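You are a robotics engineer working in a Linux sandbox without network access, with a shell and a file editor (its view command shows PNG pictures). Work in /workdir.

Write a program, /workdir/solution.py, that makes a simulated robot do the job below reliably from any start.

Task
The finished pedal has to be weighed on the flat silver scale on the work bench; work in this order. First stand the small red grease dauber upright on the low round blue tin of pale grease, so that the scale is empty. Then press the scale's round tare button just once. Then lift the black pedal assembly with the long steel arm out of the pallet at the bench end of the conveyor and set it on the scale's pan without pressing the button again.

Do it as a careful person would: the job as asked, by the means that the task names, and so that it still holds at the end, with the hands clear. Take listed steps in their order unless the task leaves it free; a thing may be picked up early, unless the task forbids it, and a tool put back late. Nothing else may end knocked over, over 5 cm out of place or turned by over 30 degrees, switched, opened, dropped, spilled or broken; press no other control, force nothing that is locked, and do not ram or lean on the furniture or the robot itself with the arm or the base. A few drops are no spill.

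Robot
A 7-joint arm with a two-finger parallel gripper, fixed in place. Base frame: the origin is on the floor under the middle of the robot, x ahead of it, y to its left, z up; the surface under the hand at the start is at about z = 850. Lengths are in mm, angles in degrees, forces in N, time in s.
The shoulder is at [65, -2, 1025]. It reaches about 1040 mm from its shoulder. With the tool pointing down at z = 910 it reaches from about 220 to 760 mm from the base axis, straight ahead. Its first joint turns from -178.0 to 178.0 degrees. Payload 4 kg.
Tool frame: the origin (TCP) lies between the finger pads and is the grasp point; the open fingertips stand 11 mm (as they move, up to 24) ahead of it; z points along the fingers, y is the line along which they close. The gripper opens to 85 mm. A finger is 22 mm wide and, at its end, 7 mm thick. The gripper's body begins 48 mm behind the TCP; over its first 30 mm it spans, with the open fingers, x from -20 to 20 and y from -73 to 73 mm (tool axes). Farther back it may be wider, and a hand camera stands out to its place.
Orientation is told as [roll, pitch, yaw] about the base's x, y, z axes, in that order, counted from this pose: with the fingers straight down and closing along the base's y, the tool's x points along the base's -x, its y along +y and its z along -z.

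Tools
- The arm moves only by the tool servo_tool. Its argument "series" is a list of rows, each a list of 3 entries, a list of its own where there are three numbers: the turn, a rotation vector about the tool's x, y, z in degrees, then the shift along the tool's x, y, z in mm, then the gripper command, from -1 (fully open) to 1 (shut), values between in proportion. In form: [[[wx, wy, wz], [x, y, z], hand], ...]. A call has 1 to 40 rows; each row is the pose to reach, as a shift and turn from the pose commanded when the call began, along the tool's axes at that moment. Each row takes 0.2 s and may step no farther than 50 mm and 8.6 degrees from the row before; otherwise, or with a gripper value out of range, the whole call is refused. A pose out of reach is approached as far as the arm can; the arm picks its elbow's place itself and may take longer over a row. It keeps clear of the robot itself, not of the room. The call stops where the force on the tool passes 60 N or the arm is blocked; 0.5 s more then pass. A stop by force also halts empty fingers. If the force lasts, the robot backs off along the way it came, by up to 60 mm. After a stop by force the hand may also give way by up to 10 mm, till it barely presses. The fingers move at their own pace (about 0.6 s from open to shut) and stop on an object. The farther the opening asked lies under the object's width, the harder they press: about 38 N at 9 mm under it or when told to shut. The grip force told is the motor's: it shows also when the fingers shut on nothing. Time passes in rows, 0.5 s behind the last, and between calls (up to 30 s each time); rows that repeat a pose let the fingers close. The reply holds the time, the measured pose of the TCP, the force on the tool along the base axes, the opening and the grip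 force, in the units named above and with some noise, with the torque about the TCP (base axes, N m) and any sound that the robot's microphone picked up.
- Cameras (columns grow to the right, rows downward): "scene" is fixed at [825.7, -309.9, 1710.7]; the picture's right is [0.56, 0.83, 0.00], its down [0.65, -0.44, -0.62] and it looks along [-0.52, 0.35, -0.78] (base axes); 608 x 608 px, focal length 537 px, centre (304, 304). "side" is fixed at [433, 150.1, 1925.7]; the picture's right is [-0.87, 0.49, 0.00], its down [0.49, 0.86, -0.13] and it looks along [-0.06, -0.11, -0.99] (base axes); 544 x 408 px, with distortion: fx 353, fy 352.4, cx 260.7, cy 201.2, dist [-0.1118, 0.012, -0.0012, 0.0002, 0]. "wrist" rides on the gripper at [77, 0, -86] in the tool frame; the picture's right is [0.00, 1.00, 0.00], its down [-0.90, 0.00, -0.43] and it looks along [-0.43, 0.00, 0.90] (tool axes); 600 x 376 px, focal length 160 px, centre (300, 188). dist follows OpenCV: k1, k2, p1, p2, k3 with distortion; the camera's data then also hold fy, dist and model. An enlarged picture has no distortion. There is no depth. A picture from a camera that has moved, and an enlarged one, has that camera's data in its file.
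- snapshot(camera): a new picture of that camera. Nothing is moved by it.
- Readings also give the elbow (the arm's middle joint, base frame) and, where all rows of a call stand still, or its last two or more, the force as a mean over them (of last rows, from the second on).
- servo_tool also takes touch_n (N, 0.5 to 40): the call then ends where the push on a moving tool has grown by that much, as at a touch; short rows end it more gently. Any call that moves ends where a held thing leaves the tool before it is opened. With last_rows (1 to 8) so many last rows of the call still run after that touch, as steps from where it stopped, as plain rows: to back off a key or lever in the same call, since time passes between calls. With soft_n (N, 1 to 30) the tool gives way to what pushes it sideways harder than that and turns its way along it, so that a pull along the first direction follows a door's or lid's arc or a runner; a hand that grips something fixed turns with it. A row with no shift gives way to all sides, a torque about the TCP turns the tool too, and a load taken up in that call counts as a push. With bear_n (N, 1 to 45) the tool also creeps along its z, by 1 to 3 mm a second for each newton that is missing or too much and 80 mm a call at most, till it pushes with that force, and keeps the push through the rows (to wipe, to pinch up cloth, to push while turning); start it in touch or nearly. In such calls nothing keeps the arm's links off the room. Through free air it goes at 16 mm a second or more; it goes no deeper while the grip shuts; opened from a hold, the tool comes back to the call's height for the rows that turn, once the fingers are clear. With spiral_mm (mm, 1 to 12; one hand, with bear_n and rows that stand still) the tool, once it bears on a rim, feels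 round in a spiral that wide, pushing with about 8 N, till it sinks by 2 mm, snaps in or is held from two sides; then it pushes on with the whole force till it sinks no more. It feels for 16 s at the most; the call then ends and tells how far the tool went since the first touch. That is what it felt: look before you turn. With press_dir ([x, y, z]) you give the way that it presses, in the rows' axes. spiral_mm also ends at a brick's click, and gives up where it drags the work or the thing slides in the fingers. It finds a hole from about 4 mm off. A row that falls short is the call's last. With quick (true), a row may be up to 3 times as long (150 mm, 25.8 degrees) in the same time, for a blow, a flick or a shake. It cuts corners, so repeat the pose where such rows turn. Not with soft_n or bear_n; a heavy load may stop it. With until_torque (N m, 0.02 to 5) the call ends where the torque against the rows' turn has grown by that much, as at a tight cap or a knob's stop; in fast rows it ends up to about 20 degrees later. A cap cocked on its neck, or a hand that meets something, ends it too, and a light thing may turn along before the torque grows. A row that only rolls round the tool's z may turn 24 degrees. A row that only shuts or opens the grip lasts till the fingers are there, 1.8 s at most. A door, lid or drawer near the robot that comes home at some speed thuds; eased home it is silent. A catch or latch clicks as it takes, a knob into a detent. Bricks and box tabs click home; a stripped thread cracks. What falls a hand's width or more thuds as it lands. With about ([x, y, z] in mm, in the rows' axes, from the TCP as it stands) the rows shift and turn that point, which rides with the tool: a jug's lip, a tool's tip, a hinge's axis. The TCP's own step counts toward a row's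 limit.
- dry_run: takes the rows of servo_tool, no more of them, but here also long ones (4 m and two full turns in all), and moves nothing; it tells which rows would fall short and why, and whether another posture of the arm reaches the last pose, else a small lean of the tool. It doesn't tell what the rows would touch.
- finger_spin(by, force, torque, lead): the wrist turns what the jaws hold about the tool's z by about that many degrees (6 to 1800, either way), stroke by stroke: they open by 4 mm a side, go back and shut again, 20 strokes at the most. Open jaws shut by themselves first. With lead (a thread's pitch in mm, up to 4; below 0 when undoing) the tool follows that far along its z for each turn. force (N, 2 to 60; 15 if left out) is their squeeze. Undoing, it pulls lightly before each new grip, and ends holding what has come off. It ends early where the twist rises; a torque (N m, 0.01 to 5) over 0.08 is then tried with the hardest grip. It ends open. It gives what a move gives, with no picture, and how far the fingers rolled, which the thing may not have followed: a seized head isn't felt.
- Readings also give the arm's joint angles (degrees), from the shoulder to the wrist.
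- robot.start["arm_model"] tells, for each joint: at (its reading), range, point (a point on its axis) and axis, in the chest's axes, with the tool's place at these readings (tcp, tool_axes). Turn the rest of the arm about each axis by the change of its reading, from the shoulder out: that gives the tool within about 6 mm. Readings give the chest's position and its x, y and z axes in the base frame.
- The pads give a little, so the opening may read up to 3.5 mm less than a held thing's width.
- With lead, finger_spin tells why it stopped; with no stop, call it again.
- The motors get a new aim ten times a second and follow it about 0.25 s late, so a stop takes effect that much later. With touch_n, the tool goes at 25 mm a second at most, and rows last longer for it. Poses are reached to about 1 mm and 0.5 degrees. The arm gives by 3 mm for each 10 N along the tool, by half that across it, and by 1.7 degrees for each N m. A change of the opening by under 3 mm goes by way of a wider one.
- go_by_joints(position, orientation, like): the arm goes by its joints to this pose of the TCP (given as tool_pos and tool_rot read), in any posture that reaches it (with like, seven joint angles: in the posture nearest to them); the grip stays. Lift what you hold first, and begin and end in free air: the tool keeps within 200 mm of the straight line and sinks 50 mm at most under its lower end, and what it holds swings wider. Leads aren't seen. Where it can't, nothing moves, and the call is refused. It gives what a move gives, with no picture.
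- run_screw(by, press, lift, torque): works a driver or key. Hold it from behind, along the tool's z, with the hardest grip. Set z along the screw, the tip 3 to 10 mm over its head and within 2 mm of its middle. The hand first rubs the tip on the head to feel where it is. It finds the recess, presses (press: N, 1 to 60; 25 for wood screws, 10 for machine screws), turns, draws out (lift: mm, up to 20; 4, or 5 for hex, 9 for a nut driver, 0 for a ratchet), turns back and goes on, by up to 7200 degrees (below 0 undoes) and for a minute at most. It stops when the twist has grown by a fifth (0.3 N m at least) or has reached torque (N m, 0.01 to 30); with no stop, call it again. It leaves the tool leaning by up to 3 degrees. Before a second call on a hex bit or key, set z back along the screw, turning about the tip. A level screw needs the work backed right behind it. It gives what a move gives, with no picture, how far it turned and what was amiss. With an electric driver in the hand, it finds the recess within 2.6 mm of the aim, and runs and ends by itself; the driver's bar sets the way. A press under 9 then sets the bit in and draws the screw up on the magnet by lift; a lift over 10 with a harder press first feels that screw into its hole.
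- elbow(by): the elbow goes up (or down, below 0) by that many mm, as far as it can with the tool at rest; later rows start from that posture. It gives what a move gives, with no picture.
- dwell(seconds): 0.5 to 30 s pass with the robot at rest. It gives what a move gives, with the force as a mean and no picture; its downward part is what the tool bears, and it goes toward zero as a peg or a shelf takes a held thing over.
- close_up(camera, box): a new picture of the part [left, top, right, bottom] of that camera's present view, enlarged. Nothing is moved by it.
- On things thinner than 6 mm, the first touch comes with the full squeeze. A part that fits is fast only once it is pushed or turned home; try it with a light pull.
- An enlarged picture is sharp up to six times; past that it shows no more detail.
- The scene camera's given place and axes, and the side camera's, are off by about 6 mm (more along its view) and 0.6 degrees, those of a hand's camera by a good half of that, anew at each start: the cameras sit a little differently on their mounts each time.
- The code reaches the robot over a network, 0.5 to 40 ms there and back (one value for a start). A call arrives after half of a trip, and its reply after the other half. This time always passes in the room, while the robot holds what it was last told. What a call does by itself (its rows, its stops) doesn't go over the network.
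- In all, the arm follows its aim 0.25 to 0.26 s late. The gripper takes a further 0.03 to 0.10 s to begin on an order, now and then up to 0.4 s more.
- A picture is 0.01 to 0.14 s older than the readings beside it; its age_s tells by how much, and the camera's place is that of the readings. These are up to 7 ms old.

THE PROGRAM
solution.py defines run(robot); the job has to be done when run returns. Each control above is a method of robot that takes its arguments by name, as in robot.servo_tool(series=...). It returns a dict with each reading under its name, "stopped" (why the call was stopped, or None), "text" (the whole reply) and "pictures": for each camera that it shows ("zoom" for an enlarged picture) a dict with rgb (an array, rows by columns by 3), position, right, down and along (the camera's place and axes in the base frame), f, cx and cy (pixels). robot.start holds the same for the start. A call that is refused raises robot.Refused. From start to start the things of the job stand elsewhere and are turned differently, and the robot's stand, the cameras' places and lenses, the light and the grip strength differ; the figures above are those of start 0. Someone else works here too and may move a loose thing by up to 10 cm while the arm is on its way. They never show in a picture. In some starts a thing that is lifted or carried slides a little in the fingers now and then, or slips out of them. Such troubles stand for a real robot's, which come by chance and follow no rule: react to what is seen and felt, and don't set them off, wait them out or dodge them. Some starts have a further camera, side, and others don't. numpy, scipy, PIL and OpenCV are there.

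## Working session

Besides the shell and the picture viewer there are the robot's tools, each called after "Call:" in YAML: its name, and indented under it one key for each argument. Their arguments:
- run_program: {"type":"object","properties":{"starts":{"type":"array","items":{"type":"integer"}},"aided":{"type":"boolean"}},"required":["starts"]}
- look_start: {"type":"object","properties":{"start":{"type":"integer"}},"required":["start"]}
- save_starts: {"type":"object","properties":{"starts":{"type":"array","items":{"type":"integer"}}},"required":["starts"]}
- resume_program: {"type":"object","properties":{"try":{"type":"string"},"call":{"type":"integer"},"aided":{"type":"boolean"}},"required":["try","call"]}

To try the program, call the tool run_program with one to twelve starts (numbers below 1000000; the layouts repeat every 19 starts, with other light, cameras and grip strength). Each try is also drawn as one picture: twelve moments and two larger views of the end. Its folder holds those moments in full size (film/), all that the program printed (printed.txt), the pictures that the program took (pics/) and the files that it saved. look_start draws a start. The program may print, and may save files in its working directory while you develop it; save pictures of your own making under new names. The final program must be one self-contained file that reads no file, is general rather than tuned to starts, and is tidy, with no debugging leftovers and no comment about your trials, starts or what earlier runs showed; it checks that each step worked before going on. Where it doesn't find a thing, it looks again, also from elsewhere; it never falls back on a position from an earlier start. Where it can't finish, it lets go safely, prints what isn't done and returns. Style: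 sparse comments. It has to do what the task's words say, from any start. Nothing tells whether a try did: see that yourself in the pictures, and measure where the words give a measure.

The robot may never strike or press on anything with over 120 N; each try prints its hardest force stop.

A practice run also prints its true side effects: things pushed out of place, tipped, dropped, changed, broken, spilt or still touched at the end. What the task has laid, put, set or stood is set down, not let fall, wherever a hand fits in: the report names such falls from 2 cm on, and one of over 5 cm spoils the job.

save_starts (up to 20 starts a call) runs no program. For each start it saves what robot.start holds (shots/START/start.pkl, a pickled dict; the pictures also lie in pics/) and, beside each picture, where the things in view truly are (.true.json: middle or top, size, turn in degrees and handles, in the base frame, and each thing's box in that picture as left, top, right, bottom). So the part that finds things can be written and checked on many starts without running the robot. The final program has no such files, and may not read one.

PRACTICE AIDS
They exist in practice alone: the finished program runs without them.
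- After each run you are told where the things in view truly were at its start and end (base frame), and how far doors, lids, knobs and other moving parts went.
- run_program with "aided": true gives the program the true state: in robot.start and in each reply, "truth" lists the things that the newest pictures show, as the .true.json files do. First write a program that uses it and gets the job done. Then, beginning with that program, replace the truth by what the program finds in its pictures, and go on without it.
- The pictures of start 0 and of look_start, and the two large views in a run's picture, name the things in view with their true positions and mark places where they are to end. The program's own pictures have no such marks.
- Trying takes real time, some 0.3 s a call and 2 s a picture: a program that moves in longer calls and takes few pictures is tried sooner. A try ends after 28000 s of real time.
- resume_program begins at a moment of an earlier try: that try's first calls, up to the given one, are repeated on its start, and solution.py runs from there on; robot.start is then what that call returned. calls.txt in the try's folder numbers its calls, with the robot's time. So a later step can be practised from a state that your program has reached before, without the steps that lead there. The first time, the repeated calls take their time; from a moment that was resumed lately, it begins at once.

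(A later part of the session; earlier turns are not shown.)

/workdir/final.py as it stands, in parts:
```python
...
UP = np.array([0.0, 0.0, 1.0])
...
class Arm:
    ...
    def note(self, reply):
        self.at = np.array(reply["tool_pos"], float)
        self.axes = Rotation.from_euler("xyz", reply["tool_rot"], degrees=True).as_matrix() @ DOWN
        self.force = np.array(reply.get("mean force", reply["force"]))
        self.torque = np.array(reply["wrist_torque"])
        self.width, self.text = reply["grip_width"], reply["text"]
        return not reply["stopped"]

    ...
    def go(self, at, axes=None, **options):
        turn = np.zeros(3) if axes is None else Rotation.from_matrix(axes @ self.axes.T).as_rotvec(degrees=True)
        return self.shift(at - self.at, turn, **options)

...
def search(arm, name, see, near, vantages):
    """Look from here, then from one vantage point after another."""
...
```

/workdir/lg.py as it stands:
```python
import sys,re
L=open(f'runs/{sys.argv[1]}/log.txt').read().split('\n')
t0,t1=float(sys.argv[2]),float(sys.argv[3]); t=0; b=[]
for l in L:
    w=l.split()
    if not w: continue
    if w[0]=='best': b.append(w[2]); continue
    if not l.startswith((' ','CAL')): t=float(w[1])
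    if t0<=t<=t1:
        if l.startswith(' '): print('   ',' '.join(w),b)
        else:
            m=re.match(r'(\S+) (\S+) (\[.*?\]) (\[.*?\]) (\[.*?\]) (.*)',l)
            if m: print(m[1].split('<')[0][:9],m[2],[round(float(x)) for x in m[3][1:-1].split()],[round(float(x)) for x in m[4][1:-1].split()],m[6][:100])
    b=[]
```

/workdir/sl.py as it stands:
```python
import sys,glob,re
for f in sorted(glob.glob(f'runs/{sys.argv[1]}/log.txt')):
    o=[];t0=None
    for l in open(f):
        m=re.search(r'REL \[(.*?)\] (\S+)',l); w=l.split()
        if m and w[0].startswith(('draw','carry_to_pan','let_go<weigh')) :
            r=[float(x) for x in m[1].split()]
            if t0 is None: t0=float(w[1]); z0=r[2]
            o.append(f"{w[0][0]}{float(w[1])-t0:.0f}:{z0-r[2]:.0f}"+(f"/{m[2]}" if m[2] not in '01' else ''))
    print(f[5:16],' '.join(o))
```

Call:
run_program:
  starts: [13,10,9,38,39]
  aided: true

```text
start 13: the program ran to its end; ended at 87 s after 70 calls; force stops 0; side effects: none; picture: runs/029_start13/film.png
truly, at the start (base frame, mm): grease dauber middle [398.0, 438.0, 903.0], turned -35.0 degrees; grease tin middle [225.0, 331.0, 862.0], turned -172.0 degrees; parts scale tare button middle [364.0, 516.0, 869.0], slid to -0.0 (shut 0.0, open 2.0); pedal assembly middle [575.0, -148.0, 955.0], turned 180.0 degrees; parts scale pan top [419.0, 412.0, 868.0], turned 180.0 degrees; parts bin middle [80.0, 490.0, 885.0], turned 180.0 degrees; cap screw middle [115.0, 491.0, 859.0], turned -12.0 degrees; cap screw middle [69.0, 471.0, 859.0], turned 98.0 degrees; cap screw middle [82.0, 514.0, 859.0], turned 112.0 degrees; line direction switch middle [-75.0, 500.0, 947.0], turned to -40.0 degrees (shut -40.0, open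 40.0); cap screw middle [93.0, 529.0, 859.0], turned -70.0 degrees; cap screw middle [98.0, 553.0, 859.0], turned -82.0 degrees; cap screw middle [46.0, 533.0, 859.0], turned 4.0 degrees; parts scale middle [419.0, 430.0, 859.0], turned 180.0 degrees
truly, at the end (base frame, mm): grease dauber middle [225.0, 331.0, 909.0], turned -23.0 degrees; grease tin middle [225.0, 331.0, 862.0], turned -172.0 degrees; parts scale tare button middle [364.0, 516.0, 869.0], slid to -0.0 (shut 0.0, open 2.0); pedal assembly middle [419.0, 388.0, 926.0], turned -179.0 degrees; parts scale pan top [419.0, 412.0, 868.0], turned 180.0 degrees; pedal arm middle [363.0, 518.0, 963.0], turned to -0.0 degrees (shut 0.0, open 13.0); parts scale middle [419.0, 430.0, 859.0], turned 180.0 degrees; parts bin middle [80.0, 490.0, 885.0], turned 180.0 degrees; cap screw middle [82.0, 514.0, 859.0], turned 112.0 degrees; cap screw middle [69.0, 471.0, 859.0], turned 98.0 degrees; black block middle [507.0, 47.0, 918.0], turned 180.0 degrees
truly, parts that move: parts scale tare button slides from 0 (shut) to 2 (open) mm: -0 at the start, -0 to 1.5 on the way, -0 at the end; line direction switch turns from -40 (shut) to 40 (open) degrees: -40 at the start, -40 to -40 on the way, -40 at the end; ram switch turns from -40 (shut) to 40 (open) degrees: -40 at the start, -40 to -40 on the way, -40 at the end; pedal arm turns from 0 (shut) to 13 (open) degrees: -0 at the start, -0 to -0 on the way, -0 at the end

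start 10: the program ran to its end; ended at 97 s after 84 calls; force stops 0; side effects: none; picture: runs/029_start10/film.png
truly, at the start (base frame, mm): grease dauber middle [573.0, 475.0, 903.0], turned -116.0 degrees; grease tin middle [223.0, 485.0, 862.0], turned 101.0 degrees; parts scale tare button middle [563.0, 516.0, 869.0], slid to -0.0 (shut 0.0, open 2.0); pedal assembly middle [575.0, -148.0, 955.0], turned 180.0 degrees; parts scale pan top [618.0, 412.0, 868.0], turned 180.0 degrees; parts bin middle [80.0, 490.0, 885.0], turned -180.0 degrees; cap screw middle [115.0, 491.0, 859.0], turned -12.0 degrees; cap screw middle [69.0, 471.0, 859.0], turned 98.0 degrees; cap screw middle [81.0, 514.0, 859.0], turned 112.0 degrees; line direction switch middle [-75.0, 500.0, 947.0], turned to -40.0 degrees (shut -40.0, open 40.0); cap screw middle [92.0, 529.0, 859.0], turned -70.0 degrees; cap screw middle [97.0, 553.0, 859.0], turned -82.0 degrees; cap screw middle [46.0, 533.0, 859.0], turned 4.0 degrees
truly, at the end (base frame, mm): grease dauber middle [226.0, 482.0, 909.0], turned -87.0 degrees; grease tin middle [223.0, 485.0, 862.0], turned 101.0 degrees; parts scale tare button middle [563.0, 516.0, 869.0], slid to -0.0 (shut 0.0, open 2.0); pedal assembly middle [595.0, 391.0, 926.0], turned -180.0 degrees; parts scale pan top [618.0, 412.0, 868.0], turned 180.0 degrees; pedal arm middle [541.0, 522.0, 963.0], turned to -0.0 degrees (shut 0.0, open 13.0); parts scale middle [618.0, 430.0, 859.0], turned 180.0 degrees; black block middle [507.0, 47.0, 918.0], turned -180.0 degrees
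truly, parts that move: parts scale tare button slides from 0 (shut) to 2 (open) mm: -0 at the start, -0 to 1.4 on the way, -0 at the end; line direction switch turns from -40 (shut) to 40 (open) degrees: -40 at the start, -40 to -40 on the way, -40 at the end; pedal arm turns from 0 (shut) to 13 (open) degrees: -0 at the start, -0 to -0 on the way, -0 at the end; far belt button slides from 0 (shut) to 4 (open) mm: -0 at the start, -0 to -0 on the way, -0 at the end; ram switch turns from -40 (shut) to 40 (open) degrees: -40 at the start, -40 to -40 on the way, -40 at the end

start 9: the program ran to its end; ended at 151 s after 104 calls; force stops 0; side effects: none; picture: runs/029_start9/film.png
truly, at the start (base frame, mm): grease dauber middle [443.0, 435.0, 903.0], turned 17.0 degrees; grease tin middle [235.0, 675.0, 862.0], turned -144.0 degrees; parts scale tare button middle [395.0, 577.0, 869.0], slid to -0.0 (shut 0.0, open 2.0); pedal assembly middle [575.0, -148.0, 955.0], turned 180.0 degrees; parts scale pan top [450.0, 473.0, 868.0], turned 180.0 degrees; pedal arm middle [522.0, -16.0, 992.0], turned to -0.0 degrees (shut 0.0, open 13.0); black block middle [507.0, 47.0, 918.0], turned 180.0 degrees; fixture pallet middle [585.0, -50.0, 921.0], turned 180.0 degrees
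truly, at the end (base frame, mm): grease dauber middle [233.0, 675.0, 909.0], turned 44.0 degrees; grease tin middle [235.0, 675.0, 862.0], turned -144.0 degrees; parts scale tare button middle [395.0, 577.0, 869.0], slid to -0.0 (shut 0.0, open 2.0); pedal assembly middle [453.0, 456.0, 926.0], turned -178.0 degrees; parts scale pan top [450.0, 473.0, 868.0], turned 180.0 degrees; pedal arm middle [396.0, 586.0, 963.0], turned to -0.0 degrees (shut 0.0, open 13.0); parts scale middle [450.0, 491.0, 859.0], turned 180.0 degrees; cap screw middle [98.0, 553.0, 859.0], turned -82.0 degrees; cap screw middle [93.0, 529.0, 859.0], turned -70.0 degrees; parts bin middle [80.0, 490.0, 885.0], turned 180.0 degrees; cap screw middle [82.0, 514.0, 859.0], turned 112.0 degrees
truly, parts that move: parts scale tare button slides from 0 (shut) to 2 (open) mm: -0 at the start, -0 to 1.4 on the way, -0 at the end; pedal arm turns from 0 (shut) to 13 (open) degrees: -0 at the start, -0 to -0 on the way, -0 at the end

start 38: the program ran to its end; ended at 106 s after 79 calls; force stops 0; side effects: none; picture: runs/029_start38/film.png
truly, at the start (base frame, mm): grease dauber middle [490.0, 379.0, 903.0], turned -51.0 degrees; grease tin middle [291.0, 404.0, 862.0], turned 108.0 degrees; parts scale tare button middle [395.0, 433.0, 869.0], slid to -0.0 (shut 0.0, open 2.0); pedal assembly middle [575.0, -198.0, 955.0], turned 180.0 degrees; parts scale pan top [450.0, 329.0, 868.0], turned 180.0 degrees; pedal arm middle [522.0, -66.0, 992.0], turned to -0.0 degrees (shut 0.0, open 13.0); black block middle [507.0, -3.0, 918.0], turned 180.0 degrees; fixture pallet middle [585.0, -100.0, 921.0], turned 180.0 degrees
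truly, at the end (base frame, mm): grease dauber middle [292.0, 403.0, 909.0], turned -33.0 degrees; grease tin middle [291.0, 404.0, 862.0], turned 108.0 degrees; parts scale tare button middle [395.0, 433.0, 869.0], slid to -0.0 (shut 0.0, open 2.0); pedal assembly middle [450.0, 310.0, 926.0], turned 180.0 degrees; parts scale pan top [450.0, 329.0, 868.0], turned 180.0 degrees; pedal arm middle [397.0, 442.0, 963.0], turned to -0.0 degrees (shut 0.0, open 13.0); parts scale middle [450.0, 347.0, 859.0], turned 180.0 degrees; black block middle [507.0, -3.0, 918.0], turned 180.0 degrees; parts bin middle [80.0, 440.0, 885.0], turned 180.0 degrees; cap screw middle [93.0, 479.0, 859.0], turned -70.0 degrees
truly, parts that move: parts scale tare button slides from 0 (shut) to 2 (open) mm: -0 at the start, -0 to 1.7 on the way, -0 at the end; pedal arm turns from 0 (shut) to 13 (open) degrees: -0 at the start, -0 to -0 on the way, -0 at the end; line direction switch turns from -40 (shut) to 40 (open) degrees: -40 at the start, -40 to -40 on the way, -40 at the end

start 39: the program ran to its end; ended at 90 s after 69 calls; force stops 0; side effects: none; picture: runs/029_start39/film.png
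truly, at the start (base frame, mm): grease dauber middle [439.0, 442.0, 903.0], turned 171.0 degrees; grease tin middle [183.0, 316.0, 862.0], turned 9.0 degrees; parts scale tare button middle [345.0, 546.0, 869.0], slid to -0.0 (shut 0.0, open 2.0); pedal assembly middle [525.0, -198.0, 955.0], turned 180.0 degrees; parts scale pan top [400.0, 442.0, 868.0], turned 180.0 degrees; pedal arm middle [472.0, -66.0, 992.0], turned to -0.0 degrees (shut 0.0, open 13.0); black block middle [457.0, -3.0, 918.0], turned 180.0 degrees; fixture pallet middle [535.0, -100.0, 921.0], turned 180.0 degrees
truly, at the end (base frame, mm): grease dauber middle [183.0, 315.0, 909.0], turned -169.0 degrees; grease tin middle [183.0, 316.0, 862.0], turned 9.0 degrees; parts scale tare button middle [345.0, 546.0, 869.0], slid to -0.0 (shut 0.0, open 2.0); pedal assembly middle [405.0, 422.0, 926.0], turned -179.0 degrees; parts scale pan top [400.0, 442.0, 868.0], turned 180.0 degrees; pedal arm middle [349.0, 553.0, 963.0], turned to -0.0 degrees (shut 0.0, open 13.0); parts scale middle [400.0, 460.0, 859.0], turned 180.0 degrees; parts bin middle [30.0, 440.0, 885.0], turned 180.0 degrees
truly, parts that move: parts scale tare button slides from 0 (shut) to 2 (open) mm: -0 at the start, -0 to 1.5 on the way, -0 at the end; pedal arm turns from 0 (shut) to 13 (open) degrees: -0 at the start, -0 to -0 on the way, -0 at the end; line direction switch turns from -40 (shut) to 40 (open) degrees: -40 at the start, -40 to -40 on the way, -40 at the end; far belt button slides from 0 (shut) to 4 (open) mm: -0 at the start, -0 to -0 on the way, -0 at the end
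```

```bash
cd /workdir && python rs.py 029; python sl.py '029*' | head -40; cat runs/029_start9/printed.txt
```

```text
== runs/029_start10 
CAL [ 0.1  4.5 -4.4] t1.0(2,-1) d0.97(5,1) d0.99(1,0) d0.98(1,-1) d0.99(1,-0) d0.99(1,-0) d0.99(0,0) t0.86(1,0) t0.92(2,1) d0.9(0,1) s0.81(-0,-1) s0.33(-0,-0) p0.83(3,-2) p0.85(1,-3) [slide carry_to_ t=79.9 [8, -42, -40] tilt 1] f0.02 s0.01(NONE) p0.75(-0,-1) f0.95 draws 5
== runs/029_start13 
CAL [ 7.2 -1.8  4. ] t1.0(1,0) d0.98(1,1) d0.98(2,-0) d0.98(2,-0) t0.82(2,0) t0.91(2,0) d0.94(1,0) s0.87(0,-0) s0.81(0,-0) p0.82(3,-1) p0.79(3,1) [slide carry_to_ t=73.3 [9, -47, -51] tilt 1] f0.4 p0.76(2,1) f0.95 draws 5
== runs/029_start38 
CAL [ 6.8  3.  -7.2] t1.0(0,-0) d0.98(0,-1) d0.99(0,0) d0.98(-0,0) d0.97(-0,0) d0.98(0,0) d0.99(0,0) t0.82(1,1) t0.92(0,1) d0.93(-0,0) s0.69(0,-0) s0.96(-1,-0) p0.79(2,-3) p0.84(1,-2) f0.36 p0.79(-0,-3) f0.63 draws 4
== runs/029_start39 
CAL [ 1.9 -0.5 -2. ] t1.0(0,-1) d0.98(1,-0) d0.99(0,-0) d0.99(0,0) t0.83(0,0) t0.9(1,0) d0.94(0,1) s0.58(0,-1) s0.77(0,-0) p0.8(-0,-4) p0.83(0,-2) f0.34 p0.81(0,0) f0.68 draws 4
== runs/029_start9 
CAL [ 1.8 -1.7 -1.5] t1.0(-2,0) d0.99(1,-0) d0.98(0,-0) d0.98(0,-0) t0.87(1,1) t0.92(1,0) d0.92(0,1) s0.81(-1,-2) s0.95(-1,-1) p0.87(2,-1) p0.86(2,-1) 
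  !!carry_to_pan<weigh_pedal 69.9 [ 567.4 -102.4 1062.1] [ 0.  -0.1 -0.1] [0.04, 0.01, 0.02] 0.0 ['stopped in row 3: the held thing left the tool; '] J[-25, 36, -1, 58, -22, 
 p0.85(3,-3) p0.85(2,-3) [slide draw_off_ t=93.2 [6, -44, -33] tilt 2] [slide draw_off_ t=94.5 [6, -44, -36] tilt 2] 
  !!carry_to_pan<weigh_pedal 99.9 [ 568.7 -103.1 1065.4] [ 0.1 -0.6  0.2] [0.03, -0.01, 0.02] 0.2 ['stopped in row 3: the held thing left the tool; '] J[-26, 36, -3, 57, -21,
 p0.82(3,-4) p0.82(2,-3) [slide draw_off_ t=122.7 [5, -46, -33] tilt 3] [slide draw_off_ t=124.0 [5, -46, -38] tilt 3] [slide draw_off_ t=125.3 [5, -46, -41] tilt 3] [slide draw_off_ t=126.6 [5, -46, -45] tilt 3] f0.37 p0.8(1,2) f0.76 draws 13
029_start10 d0:0 d1:0 d3:0 d4:0 d5:1 c7:1 c9:0 c13:5 c16:6 c18:5 l22:6 l23:6 l26:3 l28:68
029_start13 d0:0 d1:-1 d3:0 d4:-0 d5:1 c7:0 c9:0 c13:15 c15:15 c17:16 l20:15 l21:15 l22:15
029_start38 d0:0 d1:-0 d3:-0 d5:0 c6:0 c8:-0 c12:-0 c15:0 c17:-0 l21:0 l22:0 l24:-1 l26:64
029_start39 d0:0 d1:0 d3:-0 d4:0 c5:0 c7:0 c11:1 c14:0 c16:0 l20:1 l22:1 l24:-0 l25:64
029_start9/ d0:0 d1:-0 d3:0 d5:0 l9:68/2 d30:-3/2 d32:1/2 d33:1 d35:1/2 l39:68/4 d60:-3/3 d61:2/3 d62:6/3 d64:10/3 d65:10/3 c67:9/2 c68:10/2 c72:10/2 c75:10/2 c77:10/3 l80:11 l82:12 l84:9 l85:74
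```

View /workdir/runs/029_start9/film.png

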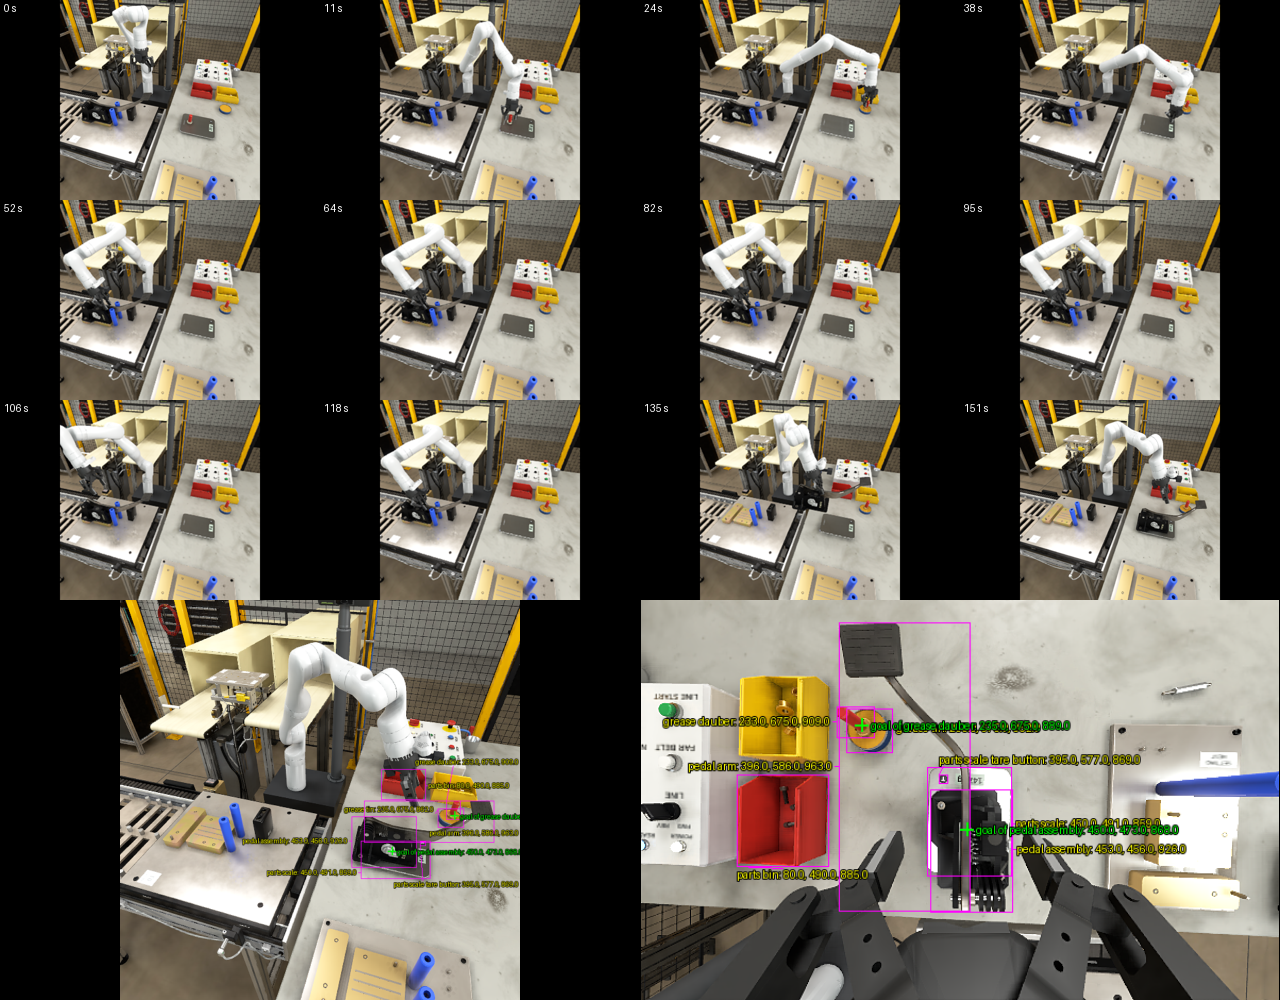

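```bash
cd /workdir && python lg.py 029_start9 54 130 | cut -c1-190; echo; python lg.py 029_start13 55 80 | cut -c1-190
```

```text
grasp_ped 54.6 [568, -83, 1010] [-1, 0, 0] 12.1   REL [  6.9 -64.6 -54.8] 0
grasp_ped 56.1 [568, -83, 1010] [0, 0, 0] 15.6   REL [  6.9 -64.7 -54.8] 0
grasp_ped 58.8 [568, -103, 990] [1, 0, 0] 15.6   REL [  6.5 -45.3 -34.8] 0
grasp_ped 61.1 [568, -103, 990] [-1, 0, 0] 12.2   REL [  6.8 -45.4 -35.5] 0
draw_off_ 63.0 [569, -102, 992] [-2, -1, -13] 12.2   REL [  6.2 -45.8 -35.4] 1
draw_off_ 64.3 [568, -102, 996] [0, 0, -14] 12.2   REL [  7.1 -45.8 -35.3] 0
draw_off_ 66.4 [568, -103, 1006] [0, 0, -14] 12.2   REL [  6.9 -45.9 -35.5] 0
draw_off_ 67.7 [568, -104, 1010] [0, 0, -14] 12.2   REL [  6.9 -45.3 -35.6] 0
carry_to_ 69.9 [567, -102, 1062] [0, 0, 0] 0.0 ['stopped in row 3: the held thing left the tool; '] J[-25, 36, -1, 58, -22, 96, 114]
let_go 71.9 [568, -102, 1063] [0, 0, 0] 16.5   REL [   8.5  -44.6 -103.1] 2
let_go 73.7 [567, -102, 1129] [0, 0, 0] 16.5  
rise 75.6 [567, -102, 1129] [0, 0, 0] 85.2  
    see_pedal 24 [ 578.9 -150. 897. ] yaw -0.2 up 1.00 ERR [ 2.9 -3. ] 0.7s ['0.85']
weigh_ped 77.2 [573, -106, 1116] [0, -1, 0] 85.2  
    see_pedal 25 [ 577.6 -150.1 897. ] yaw 0.3 up 1.00 ERR [ 1.6 -3.1] 0.8s ['0.85']
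grasp_ped 79.5 [569, -83, 1050] [0, 0, 0] 36.4  
grasp_ped 82.0 [571, -85, 1010] [0, 0, 1] 36.4  
grasp_ped 84.5 [570, -86, 1010] [-1, 0, 0] 11.8   REL [  6.2 -61.4 -50.1] 2
grasp_ped 86.3 [570, -86, 1010] [0, 0, 0] 15.6   REL [  6.2 -61.4 -50.1] 2
grasp_ped 89.0 [571, -102, 993] [-3, 2, 5] 15.4   REL [  5.3 -45.1 -32.9] 2
grasp_ped 91.3 [570, -103, 993] [0, 0, 1] 11.8   REL [  6.4 -43.8 -32.8] 2
draw_off_ 93.2 [570, -103, 993] [1, -2, -14] 11.8   REL [  6.3 -43.7 -32.8] 2
draw_off_ 94.5 [570, -102, 1000] [-1, -1, -15] 11.8   REL [  6.  -44.5 -36.5] 2
draw_off_ 95.8 [570, -104, 1007] [0, 1, -14] 11.8   REL [  5.7 -44.6 -36.3] 1
draw_off_ 97.9 [570, -104, 1011] [0, 0, -14] 11.8   REL [  6.1 -44.4 -36.2] 2
carry_to_ 99.9 [569, -103, 1065] [0, -1, 0] 0.2 ['stopped in row 3: the held thing left the tool; '] J[-26, 36, -3, 57, -21, 97, 113]
let_go 102.0 [568, -103, 1066] [0, 0, 0] 16.9   REL [   9.5  -42.9 -103.4] 4
let_go 103.7 [569, -103, 1132] [-1, -1, 1] 16.9  
rise 105.7 [569, -103, 1132] [0, 0, 0] 85.2  
    see_pedal 26 [ 580.8 -149.7 897. ] yaw -0.1 up 1.00 ERR [ 2.8 -3.7] 0.6s ['0.82']
weigh_ped 107.2 [574, -105, 1117] [0, -1, 1] 85.1  
    see_pedal 27 [ 580.2 -149.2 897. ] yaw -0.4 up 1.00 ERR [ 2.2 -3.2] 0.7s ['0.82']
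grasp_ped 109.5 [573, -84, 1050] [0, 0, 0] 36.3  
grasp_ped 112.0 [574, -83, 1010] [1, 0, 0] 36.3  
grasp_ped 114.5 [573, -83, 1010] [-1, 0, 0] 11.8   REL [  5.3 -63.1 -47.1] 4
grasp_ped 115.6 [573, -83, 1010] [0, 0, 0] 15.8   REL [  5.3 -63.1 -47.1] 4
grasp_ped 118.4 [573, -100, 995] [-1, 0, 1] 15.8 ['stopped in row 11: the force on the tool changed'] J[-26, 39, -4, 65, -20, 87, 115] REL [  5.
grasp_ped 120.7 [572, -100, 995] [-1, 0, 0] 12.2   REL [  6.  -46.2 -32.3] 4
draw_off_ 122.7 [572, -100, 996] [-1, -2, -17] 12.2   REL [  4.9 -46.2 -32.8] 3
draw_off_ 124.0 [572, -100, 1001] [-1, -2, -17] 12.2   REL [  5.  -46.4 -37.6] 3
draw_off_ 125.3 [572, -100, 1005] [1, 0, -16] 12.2   REL [  5.3 -46.4 -41. ] 3
draw_off_ 126.6 [572, -100, 1009] [1, -1, -15] 12.2   REL [  4.9 -46.2 -45.4] 3
draw_off_ 127.9 [572, -100, 1014] [0, 0, -14] 12.2   REL [  4.6 -46.  -45.2] 3
carry_to_ 129.9 [571, -101, 1070] [0, 0, -14] 12.2   REL [  5.  -46.2 -44.8] 2

grasp_ped 56.0 [568, -101, 990] [0, -1, -1] 15.5   REL [  7.2 -46.9 -35.2] 0
grasp_ped 58.3 [568, -101, 990] [0, 0, 0] 12.0   REL [  6.8 -47.  -35.4] 0
draw_off_ 60.2 [569, -101, 993] [-1, 0, -15] 12.0   REL [  5.9 -47.2 -35.7] 1
draw_off_ 61.6 [569, -101, 996] [-2, -1, -14] 12.0   REL [  6.7 -47.3 -35.1] 1
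draw_off_ 62.9 [569, -101, 1000] [0, 0, -14] 12.0   REL [  6.4 -46.9 -35.9] 0
draw_off_ 64.2 [568, -101, 1004] [0, 0, -14] 12.0   REL [  7.  -47.  -35.4] 0
draw_off_ 65.5 [568, -102, 1008] [0, 0, -14] 12.0   REL [  6.3 -47.3 -36.3] 0
carry_to_ 67.5 [568, -101, 1064] [1, 0, -15] 12.0   REL [  7.  -47.2 -36.2] 0
carry_to_ 68.8 [569, -102, 1142] [0, 0, -14] 12.0   REL [  6.9 -46.9 -36. ] 0
carry_to_ 73.3 [454, 293, 1139] [0, 0, -14] 12.0   REL [  8.8 -47.1 -50.8] 1
carry_to_ 75.2 [410, 440, 1066] [0, 0, -13] 12.0   REL [  7.9 -46.7 -51.1] 1
carry_to_ 76.8 [410, 437, 996] [0, 0, -14] 12.0   REL [  8.6 -46.1 -51.4] 1
let_go 79.9 [409, 435, 976] [-1, -1, -10] 12.0 ['stopped in row 12: the force on the tool changed'] J[31, 27, -14, 90, -17, 48, 59] REL [  8.2
```

```bash
cd /workdir && python sl.py '02[0-8]*' | cut -c1-200; cat exp2.py
```

```text
020_start19 
020_start31 
021_start19 d0:0 d1:0 d3:0 d4:0 d6:0 c7:-0 c9:-0 c13:-0 c15:0 c16:-0 l24:0 l26:56
022_start14 d0:0 d1:0 d3:0 d4:1 c5:0 c7:-0 c12:1 c14:0 c16:0 l20:0 l22:0 l25:-1 l26:62
022_start21 d0:0 d1:1 d3:1 d4:0 d6:1 c7:0 c8:6 c13:6 c16:6 c17:6 l21:6 l23:6 l26:3 l28:66
022_start25 d0:0 d1:0 d3:0 d4:0 d6:1 c7:1 c9:1 c13:2 c16:1 c18:1 l22:0 l24:0 l26:-2 l28:63
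022_start31 d0:0 d1:0 d3:1 d4:0 d5:0 c7:1 c8:1 c12:1 c15:-0 c17:-0 l21:0 l23:0 l26:-2 l28:62
022_start33 d0:0 d1:0 d3:1 d4:1 d5:1 c7:1 c8:3 c14:3 c17:4 c19:3 l23:3 l24:3 l26:4 l29:64
022_start34 d0:0 d1:-1 d3:0 d4:0 d6:1 c7:-0 c10:-0 c15:6 c18:13 c19:12 l22:12 l24:12 l26:8
022_start35 d0:0 d1:-1 d3:-0 d4:-0 c5:-0 c7:0 c13:-0 c15:-1 c18:0 l22:-0 l23:-0 l26:-2 l28:60
022_start36 
023_start0/ 
023_start1/ d0:0 d1:-0 d3:-0 d4:0 d5:1 c6:0 c8:1 c12:1 c15:1 c16:1 l20:0 l22:0 l25:-1 l27:64
023_start12 
023_start15 
023_start6/ d0:0 d1:-1 d3:0 d5:-0 c6:-1 c7:0 c11:-1 c14:0 c15:-0 l20:-0 l21:-0 l23:-2 l25:61
024_start0/ d0:0 d1:0 d3:-0 d4:-0 d6:0 c7:-0 c9:0 c13:-1 c15:0 c17:-0 l21:0 l22:0 l24:0 l25:66
024_start1/ d0:0 d1:0 d3:1 d4:1 d6:-0 l10:72 d30:0 d31:0 d32:0 d34:-0 d36:-0 c37:0 c38:-1 c43:0 c45:1 c47:1 l51:5 l52:5 l54:4 l56:68
024_start12 d0:0 d1:-0 d3:-0 d4:-0 d5:-1 c7:-0 c9:-0 c12:-1 c15:-0 c18:-1 l22:5 l24:5 l26:6 l28:67
024_start15 d0:0 d1:0 d3:0 d4:1 d6:1 c7:0 c9:1 c14:2/2 c17:2 c19:3/2 l24:1 l25:1 l27:-2 l29:63
024_start36 d0:0 d1:-0 d3:0 d4:1 d6:0 c7:0 c10:-0 c14:0 c17:0 c19:-0 l24:0 l25:0 l28:-2 l30:64
025_start10 d0:0 d1:0 d3:0 d4:1 d5:1 c7:0 c9:0 c12:6 c15:5 c18:5 l22:5 l24:5 l26:2 l28:67
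025_start13 d0:0 d1:0 d3:1 d4:3 d5:4/2 d7:6/3 c8:9/3 c10:12/5 c14:16/8 c17:18/9 c19:24/8 l22:17 l23:17 l26:16
025_start18 d0:0 d1:0 d3:1 d4:0 d6:1 c8:0 c9:0 c13:0 c16:0 c18:0 l22:0 l24:0 l25:1 l28:63
025_start3/ d0:0 d1:0 d3:1 d4:0 d5:0 c7:0 c9:0 c12:1 c15:1 c16:1 l21:0 l22:0 l25:-1 l27:65
025_start5/ d0:0 d1:16 d3:16 d4:16 d5:15 l8:67/5 d29:-1 d30:-2 d32:-1 d33:-2 d35:-1 c36:-1 c39:-2 c43:-1 c46:7 c48:8 l52:6 l53:6 l56:4 l58:68
025_start9/ d0:0 d1:-0 d3:0 d4:1 d5:1 c7:1 c9:1 c13:2/2 c16:2/2 c17:4/3 l21:1 l23:1 l26:-0 l27:63

np.set_printoptions(precision=1, suppress=True, linewidth=220)
def run(robot):
    global PEDAL_GRIP, PEDAL_TILT
    arm = Arm(robot); arm.opening = 16
    def T():
        r = robot.servo_tool(series=[[[0, 0, 0], [0, 0, 0], 1 - 2 * arm.opening / 85]] * 2)
        t = [t for t in r['truth'] if t['name'] == 'pedal assembly'][0]
        return np.array(t['centre']), t['tilt'], t['yaw'], r['finger_force'], r['wrist_torque']
    for tilt, y, z in ((-25, 50, 93), (-25, 40, 93), (-25, 37, 93), (-25, 46, 93), (-25, 52, 93)):
        arm.shift(45 * UP, step=15)
        c, _, yaw, *_ = T(); P = Pose(c - [0, 0, 58], turned(yaw - 180))
        PEDAL_GRIP, PEDAL_TILT = np.array([-7, y, z]), tilt
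        un = grasp_pedal(arm, P); print(tilt, y, P.at, arm.at - P.at, un is not None)
        draw_off_pins(arm, P, un)
        for k in range(3):
            c, tl, yw, ff, tq = T(); print('   ', c - arm.at, tl, ff, tq)
            if k < 2: arm.shift(20 * UP, step=4); arm.shift(-20 * UP, step=4); arm.shift(hold=8)
        arm.let_go(PEDAL_RELEASE)
```

```bash
cd /workdir && sed -n 38,60p runs/029_start9/calls.txt | cut -c1-160; echo; sed -n 36,60p runs/029_start13/calls.txt | cut -c1-160; ls runs/029_start9
```

```text
38 37.7 s servo_tool
39 39.2 s servo_tool
40 41.5 s servo_tool
41 45.9 s go_by_joints
42 45.9 s snapshot
43 47.5 s servo_tool
44 47.5 s snapshot
45 49.5 s servo_tool
46 52.0 s servo_tool
47 54.6 s servo_tool
48 56.1 s servo_tool
49 58.8 s servo_tool
50 61.1 s servo_tool
51 63.0 s servo_tool
52 64.3 s servo_tool
53 66.4 s servo_tool
54 67.7 s servo_tool
55 69.9 s servo_tool
56 71.9 s servo_tool
57 73.7 s servo_tool
58 75.6 s servo_tool
59 75.6 s snapshot
60 77.2 s servo_tool

36 29.9 s servo_tool
37 31.2 s servo_tool
38 34.9 s servo_tool
39 36.4 s servo_tool
40 38.6 s servo_tool
41 42.9 s go_by_joints
42 42.9 s snapshot
43 44.7 s servo_tool
44 44.8 s snapshot
45 46.7 s servo_tool
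46 49.2 s servo_tool
47 51.8 s servo_tool
48 53.3 s servo_tool
49 56.0 s servo_tool
50 58.3 s servo_tool
51 60.2 s servo_tool
52 61.6 s servo_tool
53 62.9 s servo_tool
54 64.2 s servo_tool
55 65.5 s servo_tool
56 67.5 s servo_tool
57 68.8 s servo_tool
58 73.3 s servo_tool
59 75.2 s servo_tool
60 75.3 s snapshot
calls.txt
data.pkl
film
film.png
log.txt
pics
printed.txt
solution.py
```

```bash
cd /workdir && cat > exp3.py <<'E'

np.set_printoptions(precision=1, suppress=True, linewidth=220)
def run(robot):
    arm = Arm(robot); arm.opening = 0
    print(robot.start['finger_force'], arm.at, arm.width)
    for k in range(8):
        z = arm.axes.T @ (-2.5 * UP)
        r = robot.servo_tool(series=[[[0, 0, 0], z.tolist(), 1]] * 3)
        print(r['tool_pos'], r.get('mean force'), r['finger_force'], r['grip_width'])
E
cat final.py exp3.py > solution.py
```

```text
(no output)
```

Call:
resume_program:
  try: "029_start9"
  call: 47
  aided: true

```text
start 9: the program ran to its end; ended at 64 s after 8 calls; force stops 0; side effects: pedal arm is still touched; picture: runs/030_start9/film.png
truly, at the start (base frame, mm): grease dauber middle [443.0, 435.0, 903.0], turned 17.0 degrees; grease tin middle [235.0, 675.0, 862.0], turned -144.0 degrees; parts scale tare button middle [395.0, 577.0, 869.0], slid to -0.0 (shut 0.0, open 2.0); pedal assembly middle [575.0, -148.0, 955.0], turned 180.0 degrees; parts scale pan top [450.0, 473.0, 868.0], turned 180.0 degrees; pedal arm middle [522.0, -16.0, 992.0], turned to -0.0 degrees (shut 0.0, open 13.0); black block middle [507.0, 47.0, 918.0], turned 180.0 degrees; fixture pallet middle [585.0, -50.0, 921.0], turned 180.0 degrees
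truly, at the end (base frame, mm): grease dauber middle [233.0, 676.0, 909.0], turned 44.0 degrees; grease tin middle [235.0, 675.0, 862.0], turned -144.0 degrees; parts scale tare button middle [395.0, 577.0, 869.0], slid to -0.0 (shut 0.0, open 2.0); pedal assembly middle [575.0, -148.0, 955.0], turned 180.0 degrees; parts scale pan top [450.0, 473.0, 868.0], turned 180.0 degrees; pedal arm middle [522.0, -16.0, 992.0], turned to 0.1 degrees (shut 0.0, open 13.0); fixture pallet middle [585.0, -50.0, 921.0], turned 180.0 degrees; black block middle [507.0, 47.0, 918.0], turned 180.0 degrees
truly, parts that move: parts scale tare button slides from 0 (shut) to 2 (open) mm: -0 at the start, -0 to 1.3 on the way, -0 at the end; pedal arm turns from 0 (shut) to 13 (open) degrees: -0 at the start, -0 to 0.1 on the way, 0.1 at the end
20.2 [ 568.2  -83.4 1009.9] 11.9
[568.1, -83.4, 1009.9] [-0.98, -0.21, 2.64] 20.5 11.9
[568.1, -83.4, 1009.9] [-0.52, -0.98, 6.4] 20.5 11.9
[568.1, -83.4, 1009.9] [-2.4, 0.07, 11.07] 21.0 11.9
[568.0, -83.4, 1009.8] [-2.8, -0.88, 14.41] 20.3 11.9
[568.0, -83.4, 1008.7] [-3.43, -1.41, 17.74] 20.9 11.9
[567.8, -83.2, 1005.4] [-3.41, -0.27, 15.59] 20.6 11.9
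[567.9, -83.3, 1003.0] [-3.04, -0.93, 15.98] 20.6 11.9
[567.8, -83.2, 1001.8] [-3.19, -1.33, 17.7] 20.8 11.9
```

Call:
resume_program:
  try: "029_start13"
  call: 47
  aided: true

```text
start 13: the program ran to its end; ended at 61 s after 8 calls; force stops 0; side effects: pedal arm is still touched; picture: runs/031_start13/film.png
truly, at the start (base frame, mm): grease dauber middle [398.0, 438.0, 903.0], turned -35.0 degrees; grease tin middle [225.0, 331.0, 862.0], turned -172.0 degrees; parts scale tare button middle [364.0, 516.0, 869.0], slid to -0.0 (shut 0.0, open 2.0); pedal assembly middle [575.0, -148.0, 955.0], turned 180.0 degrees; parts scale pan top [419.0, 412.0, 868.0], turned 180.0 degrees; parts bin middle [80.0, 490.0, 885.0], turned 180.0 degrees; cap screw middle [115.0, 491.0, 859.0], turned -12.0 degrees; cap screw middle [69.0, 471.0, 859.0], turned 98.0 degrees; cap screw middle [82.0, 514.0, 859.0], turned 112.0 degrees; line direction switch middle [-75.0, 500.0, 947.0], turned to -40.0 degrees (shut -40.0, open 40.0); cap screw middle [93.0, 529.0, 859.0], turned -70.0 degrees; cap screw middle [98.0, 553.0, 859.0], turned -82.0 degrees; cap screw middle [46.0, 533.0, 859.0], turned 4.0 degrees; parts scale middle [419.0, 430.0, 859.0], turned 180.0 degrees
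truly, at the end (base frame, mm): grease dauber middle [225.0, 331.0, 909.0], turned -23.0 degrees; grease tin middle [225.0, 331.0, 862.0], turned -172.0 degrees; parts scale tare button middle [364.0, 516.0, 869.0], slid to -0.0 (shut 0.0, open 2.0); pedal assembly middle [575.0, -148.0, 955.0], turned 180.0 degrees; parts scale pan top [419.0, 412.0, 868.0], turned 180.0 degrees; pedal arm middle [522.0, -16.0, 992.0], turned to 0.1 degrees (shut 0.0, open 13.0); fixture pallet middle [585.0, -50.0, 921.0], turned 180.0 degrees; black block middle [507.0, 47.0, 918.0], turned 180.0 degrees
truly, parts that move: parts scale tare button slides from 0 (shut) to 2 (open) mm: -0 at the start, -0 to 1.6 on the way, -0 at the end; line direction switch turns from -40 (shut) to 40 (open) degrees: -40 at the start, -40 to -40 on the way, -40 at the end; pedal arm turns from 0 (shut) to 13 (open) degrees: -0 at the start, -0 to 0.1 on the way, 0.1 at the end
21.5 [ 568.3  -80.4 1009.4] 12.3
[568.3, -80.4, 1009.4] [-2.8, 0.64, 2.88] 22.5 12.3
[568.3, -80.4, 1009.4] [-3.82, 0.93, 6.08] 21.7 12.3
[568.2, -80.4, 1009.4] [-3.61, -1.09, 10.82] 21.8 12.3
[568.2, -80.5, 1009.3] [-4.95, 0.26, 15.52] 21.7 12.3
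[568.2, -80.7, 1006.9] [-5.74, 0.23, 16.81] 21.8 12.3
[568.0, -81.0, 1005.0] [-5.62, 0.59, 16.54] 21.9 12.3
[568.2, -81.3, 1002.1] [-6.18, 0.15, 15.68] 21.5 12.3
[568.2, -81.3, 999.6] [-3.76, -0.64, 16.82] 21.4 12.3
```

```bash
cd /workdir && ls runs | tr '\n' ' '; for d in 008 012 016 019; do f=$(ls -d runs/${d}_* | head -1); echo; echo $f; ls $f; head -c 600 $f/printed.txt; [ -f $f/log.txt ] && sed -n 20,22p $f/log.txt; done; grep -l finger_force runs/*/solution.py | cut -d/ -f2 | tr '\n' ' '
```

```text
002_start4 003_start4 004_start4 005_start4 006_start4 007_start4 008_start4 009_start4 010_start0 010_start1 010_start10 010_start14 010_start15 010_start2 010_start3 010_start5 010_start6 010_start7 010_start8 010_start9 011_start9 012_start9 013_start19 013_start20 013_start21 013_start22 013_start23 013_start24 013_start25 013_start26 013_start27 013_start28 013_start29 013_start30 014_start23 015_start21 015_start23 015_start25 015_start29 015_start30 015_start31 015_start32 015_start33 015_start34 015_start35 015_start36 015_start37 016_start30 017_start35 018_start40 019_start22 019_start25 019_start28 019_start31 019_start32 019_start34 019_start35 020_start19 020_start31 021_start19 022_start14 022_start21 022_start25 022_start31 022_start33 022_start34 022_start35 022_start36 023_start0 023_start1 023_start12 023_start15 023_start6 024_start0 024_start1 024_start12 024_start15 024_start36 025_start10 025_start13 025_start18 025_start3 025_start5 025_start9 026_start13 027_start13 028_start13 029_start10 029_start13 029_start38 029_start39 029_start9 030_start9 031_start13 
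runs/008_start4
calls.txt
film
film.png
pics
printed.txt
solution.py
over | t: 38.0 | tool_pos: [516.7, -49.8, 1041.7] | tool_rot: [0.1, 0.0, -90.0] | mean force: [-0.03, 0.27, -0.31] | wrist_torque: [-0.01, -0.01, 0.0] | grip_width: 23.6 | finger_force: 0.0
down | t: 41.0 | tool_pos: [516.0, -50.3, 994.1] | tool_rot: [0.1, 0.0, -90.1] | wrist_torque: [-0.01, -0.06, -0.03] | grip_width: 23.0 | finger_force: 0.1
shut | t: 42.7 | tool_pos: [517.8, -49.7, 993.5] | tool_rot: [0.3, 0.0, -90.0] | mean force: [2.1, -0.69, 0.54] | wrist_torque: [0.03, -0.24, -0.02] | grip_width: 11.9 | finger_force: 35.4
lift | t: 44.3 | tool_pos: [517.8, -49.7, 993.6] | tool_rot: [0.3
runs/012_start9
calls.txt
film
film.png
log.txt
pics
printed.txt
solution.py
   7 [ -6.9  54.6 989.1] [4.89, 0.06, -11.58] [-0.14, -0.69, -0.02]
   10 [ -6.9  54.5 990.2] [5.34, -0.61, -14.28] [-0.05, -0.68, -0.05]
   13 [ -7.1  54.7 992.4] [4.55, -0.15, -17.5] [-0.02, -0.64, -0.01]

runs/016_start30
calls.txt
film
film.png
log.txt
printed.txt
solution.py

runs/019_start22
calls.txt
data.pkl
film
film.png
pics
printed.txt
solution.py
010_start0 010_start1 010_start10 010_start14 010_start15 010_start2 010_start3 010_start5 010_start6 010_start7 010_start8 010_start9 013_start19 013_start20 013_start21 013_start22 013_start23 013_start24 013_start25 013_start26 013_start27 013_start28 013_start29 013_start30 015_start21 015_start23 015_start25 015_start29 015_start30 015_start31 015_start32 015_start33 015_start34 015_start35 015_start36 015_start37 026_start13 027_start13 028_start13 030_start9 031_start13 
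```

```bash
cd /workdir && grep -n finger_force runs/013_start19/solution.py runs/010_start0/solution.py | cut -c1-260; sed -n 30,32p runs/013_start19/log.txt | cut -c1-200;  sed -n 30,32p runs/010_start0/log.txt | cut -c1-200; sed -n 5,7p runs/010_start0/printed.txt | cut -c1-200
```

```text
runs/013_start19/solution.py:54:        print(n,r['t'],a.p,a.F,a.T,a.w,r['finger_force'],odd,file=L); return r
runs/010_start0/solution.py:68:        print(n,r['t'],a.mp,r.get('mean force',r['force']),r['wrist_torque'],r['grip_width'],r['finger_force'],[o[:70] for o in odd])
rise 48.7 [ 568.5 -144.3  993.2] [  0.04   0.58 -14.4 ] [ 0.02 -0.17  0.01] 11.8 33.8 []
rise 50.7 [ 568.6 -143.7  995.7] [  0.99  -1.63 -14.76] [-0.11 -0.2   0.  ] 11.8 33.9 []
rise 52.6 [ 568.7 -144.1  999.6] [  0.56   0.49 -14.39] [ 0.04 -0.24 -0.03] 11.8 33.5 []
down 7.2 [490.  379.9 922.3] [0.0, 0.1, -0.2] [0.0, 0.01, -0.02] 69.9 0.1 []
shut 8.9 [490.  379.9 922.6] [0.07, -0.05, 0.06] [0.05, -0.01, 0.0] 22.0 37.7 []
lift 10.5 [489.9 379.6 952.8] [0.15, 0.2, 0.07] [0.0, 0.01, 0.0] 22.0 38.0 []sed: can't read runs/010_start0/log.txt: No such file or directory
```

```bash
cd /workdir && for d in runs/010_* runs/013_* runs/015_*; do f=$d/log.txt; [ -f $f ] || f=$d/printed.txt; python - "$f" <<'E'
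import sys,re,numpy as np
v=[]
for l in open(sys.argv[1]):
    m=re.search(r'\] ([\d.]+) ([\d.]+) \[',l)
    if m and float(m.group(2))>8: v.append((float(m.group(1)),float(m.group(2))))
v=np.array(v)
p=v[(v[:,0]>9)&(v[:,0]<15),1] if len(v) else []; d=v[(v[:,0]>18),1] if len(v) else []
print(sys.argv[1].split('/')[1][9:], '%.0f/%.0f'%(np.median(d) if len(d) else 0,np.median(p) if len(p) else 0),end='; ')
E
done
```

```text
0 38/38; 1 26/26; 10 30/30; 14 34/34; 15 24/24; 2 23/23; 3 33/33; 5 22/22; 6 36/36; 7 42/42; 8 33/33; 9 21/21; 19 33/34; 20 26/26; 21 26/26; 22 36/36; 23 41/41; 24 30/30; 25 21/21; 26 33/33; 27 26/26; 28 23/23; 29 28/28; 30 27/27; 21 26/26; 23 41/41; 25 21/21; 29 28/27; 30 26/27; 31 32/32; 32 36/37; 33 0/0; 34 24/24; 35 0/0; 36 33/33; 37 34/34; 
```

```bash
cd /workdir && cat > exp4.py <<'E'

np.set_printoptions(precision=1, suppress=True, linewidth=220)
def run(robot):
    arm = Arm(robot); arm.opening = 0
    def T():
        r = robot.servo_tool(series=[[[0, 0, 0], [0, 0, 0], 1]] * 2)
        t = [t for t in r['truth'] if t['name'] == 'pedal assembly'][0]
        print(r['t'], arm.at, np.array(t['centre']) - arm.at, t['tilt'], r['finger_force'], r['wrist_torque'])
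    def eased(to, step):
        by = arm.axes.T @ (to - arm.at); n = int(min(39, np.ceil(1.57 * np.linalg.norm(by) / step)))
        s = (1 - np.cos(np.pi * np.minimum(np.arange(1, n + 2) / n, 1))) / 2
        arm.note(robot.servo_tool(series=[[[0, 0, 0], (by * k).tolist(), 1] for k in s]))
    a, b = arm.at.copy(), np.array([454., 293, 1139])
    T()
    eased(b, 28); T()
    for k in range(2):
        arm.go(a, step=28); T()
        arm.go(b, step=28); T()
E
cat final.py exp4.py > solution.py
```

```text
(no output)
```

Call:
resume_program:
  try: "029_start13"
  call: 57
  aided: true

```text
start 13: the program ran to its end; ended at 96 s after 11 calls; force stops 0; side effects: pedal arm is still touched; picture: runs/032_start13/film.png
truly, at the start (base frame, mm): grease dauber middle [398.0, 438.0, 903.0], turned -35.0 degrees; grease tin middle [225.0, 331.0, 862.0], turned -172.0 degrees; parts scale tare button middle [364.0, 516.0, 869.0], slid to -0.0 (shut 0.0, open 2.0); pedal assembly middle [575.0, -148.0, 955.0], turned 180.0 degrees; parts scale pan top [419.0, 412.0, 868.0], turned 180.0 degrees; parts bin middle [80.0, 490.0, 885.0], turned 180.0 degrees; cap screw middle [115.0, 491.0, 859.0], turned -12.0 degrees; cap screw middle [69.0, 471.0, 859.0], turned 98.0 degrees; cap screw middle [82.0, 514.0, 859.0], turned 112.0 degrees; line direction switch middle [-75.0, 500.0, 947.0], turned to -40.0 degrees (shut -40.0, open 40.0); cap screw middle [93.0, 529.0, 859.0], turned -70.0 degrees; cap screw middle [98.0, 553.0, 859.0], turned -82.0 degrees; cap screw middle [46.0, 533.0, 859.0], turned 4.0 degrees; parts scale middle [419.0, 430.0, 859.0], turned 180.0 degrees
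truly, at the end (base frame, mm): grease dauber middle [225.0, 331.0, 909.0], turned -23.0 degrees; grease tin middle [225.0, 331.0, 862.0], turned -172.0 degrees; parts scale tare button middle [364.0, 516.0, 869.0], slid to -0.0 (shut 0.0, open 2.0); pedal assembly middle [461.0, 246.0, 1086.0], turned 180.0 degrees; parts scale pan top [419.0, 412.0, 868.0], turned 180.0 degrees; pedal arm middle [408.0, 378.0, 1125.0], turned to -0.0 degrees (shut 0.0, open 13.0); parts scale middle [419.0, 430.0, 859.0], turned 180.0 degrees; black block middle [507.0, 47.0, 918.0], turned 180.0 degrees
truly, parts that move: parts scale tare button slides from 0 (shut) to 2 (open) mm: -0 at the start, -0 to -0 on the way, -0 at the end; line direction switch turns from -40 (shut) to 40 (open) degrees: -40 at the start, -40 to -40 on the way, -40 at the end; pedal arm turns from 0 (shut) to 13 (open) degrees: -0 at the start, -0 to -0 on the way, -0 at the end
69.8 [ 568.9 -102.3 1141.3] [  7.1 -46.7 -36.3] 0 21.4 [-0.08, -0.2, 0.03]
76.2 [ 454.9  295.2 1139.4] [  7.1 -47.2 -36.4] 1 21.9 [-0.06, -0.18, -0.01]
81.6 [ 567.8 -103.2 1140.3] [  7.2 -46.8 -37.3] 1 22.2 [-0.1, -0.19, 0.01]
87.2 [ 455.1  293.5 1140.3] [  7.9 -47.5 -43.3] 1 22.0 [-0.1, -0.19, 0.0]
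91.8 [ 569.4 -102.6 1138.7] [  7.6 -47.4 -44.7] 1 22.0 [-0.13, -0.17, -0.01]
96.5 [ 453.8  292.9 1138.1] [  7.2 -46.9 -52.1] 1 21.6 [-0.11, -0.21, 0.01]
```

```bash
cd /workdir && python - <<'E'
s=open('exp4.py').read()
i=s.index("    eased(b, 28); T()")
s=s[:i]+"""    for step in (28, 28, 20, 40):
        print(step)
        eased(b, step); T()
        eased(a, step); T()
"""
open('exp4.py','w').write(s)
E
cat final.py exp4.py > solution.py
```

```text
(no output)
```

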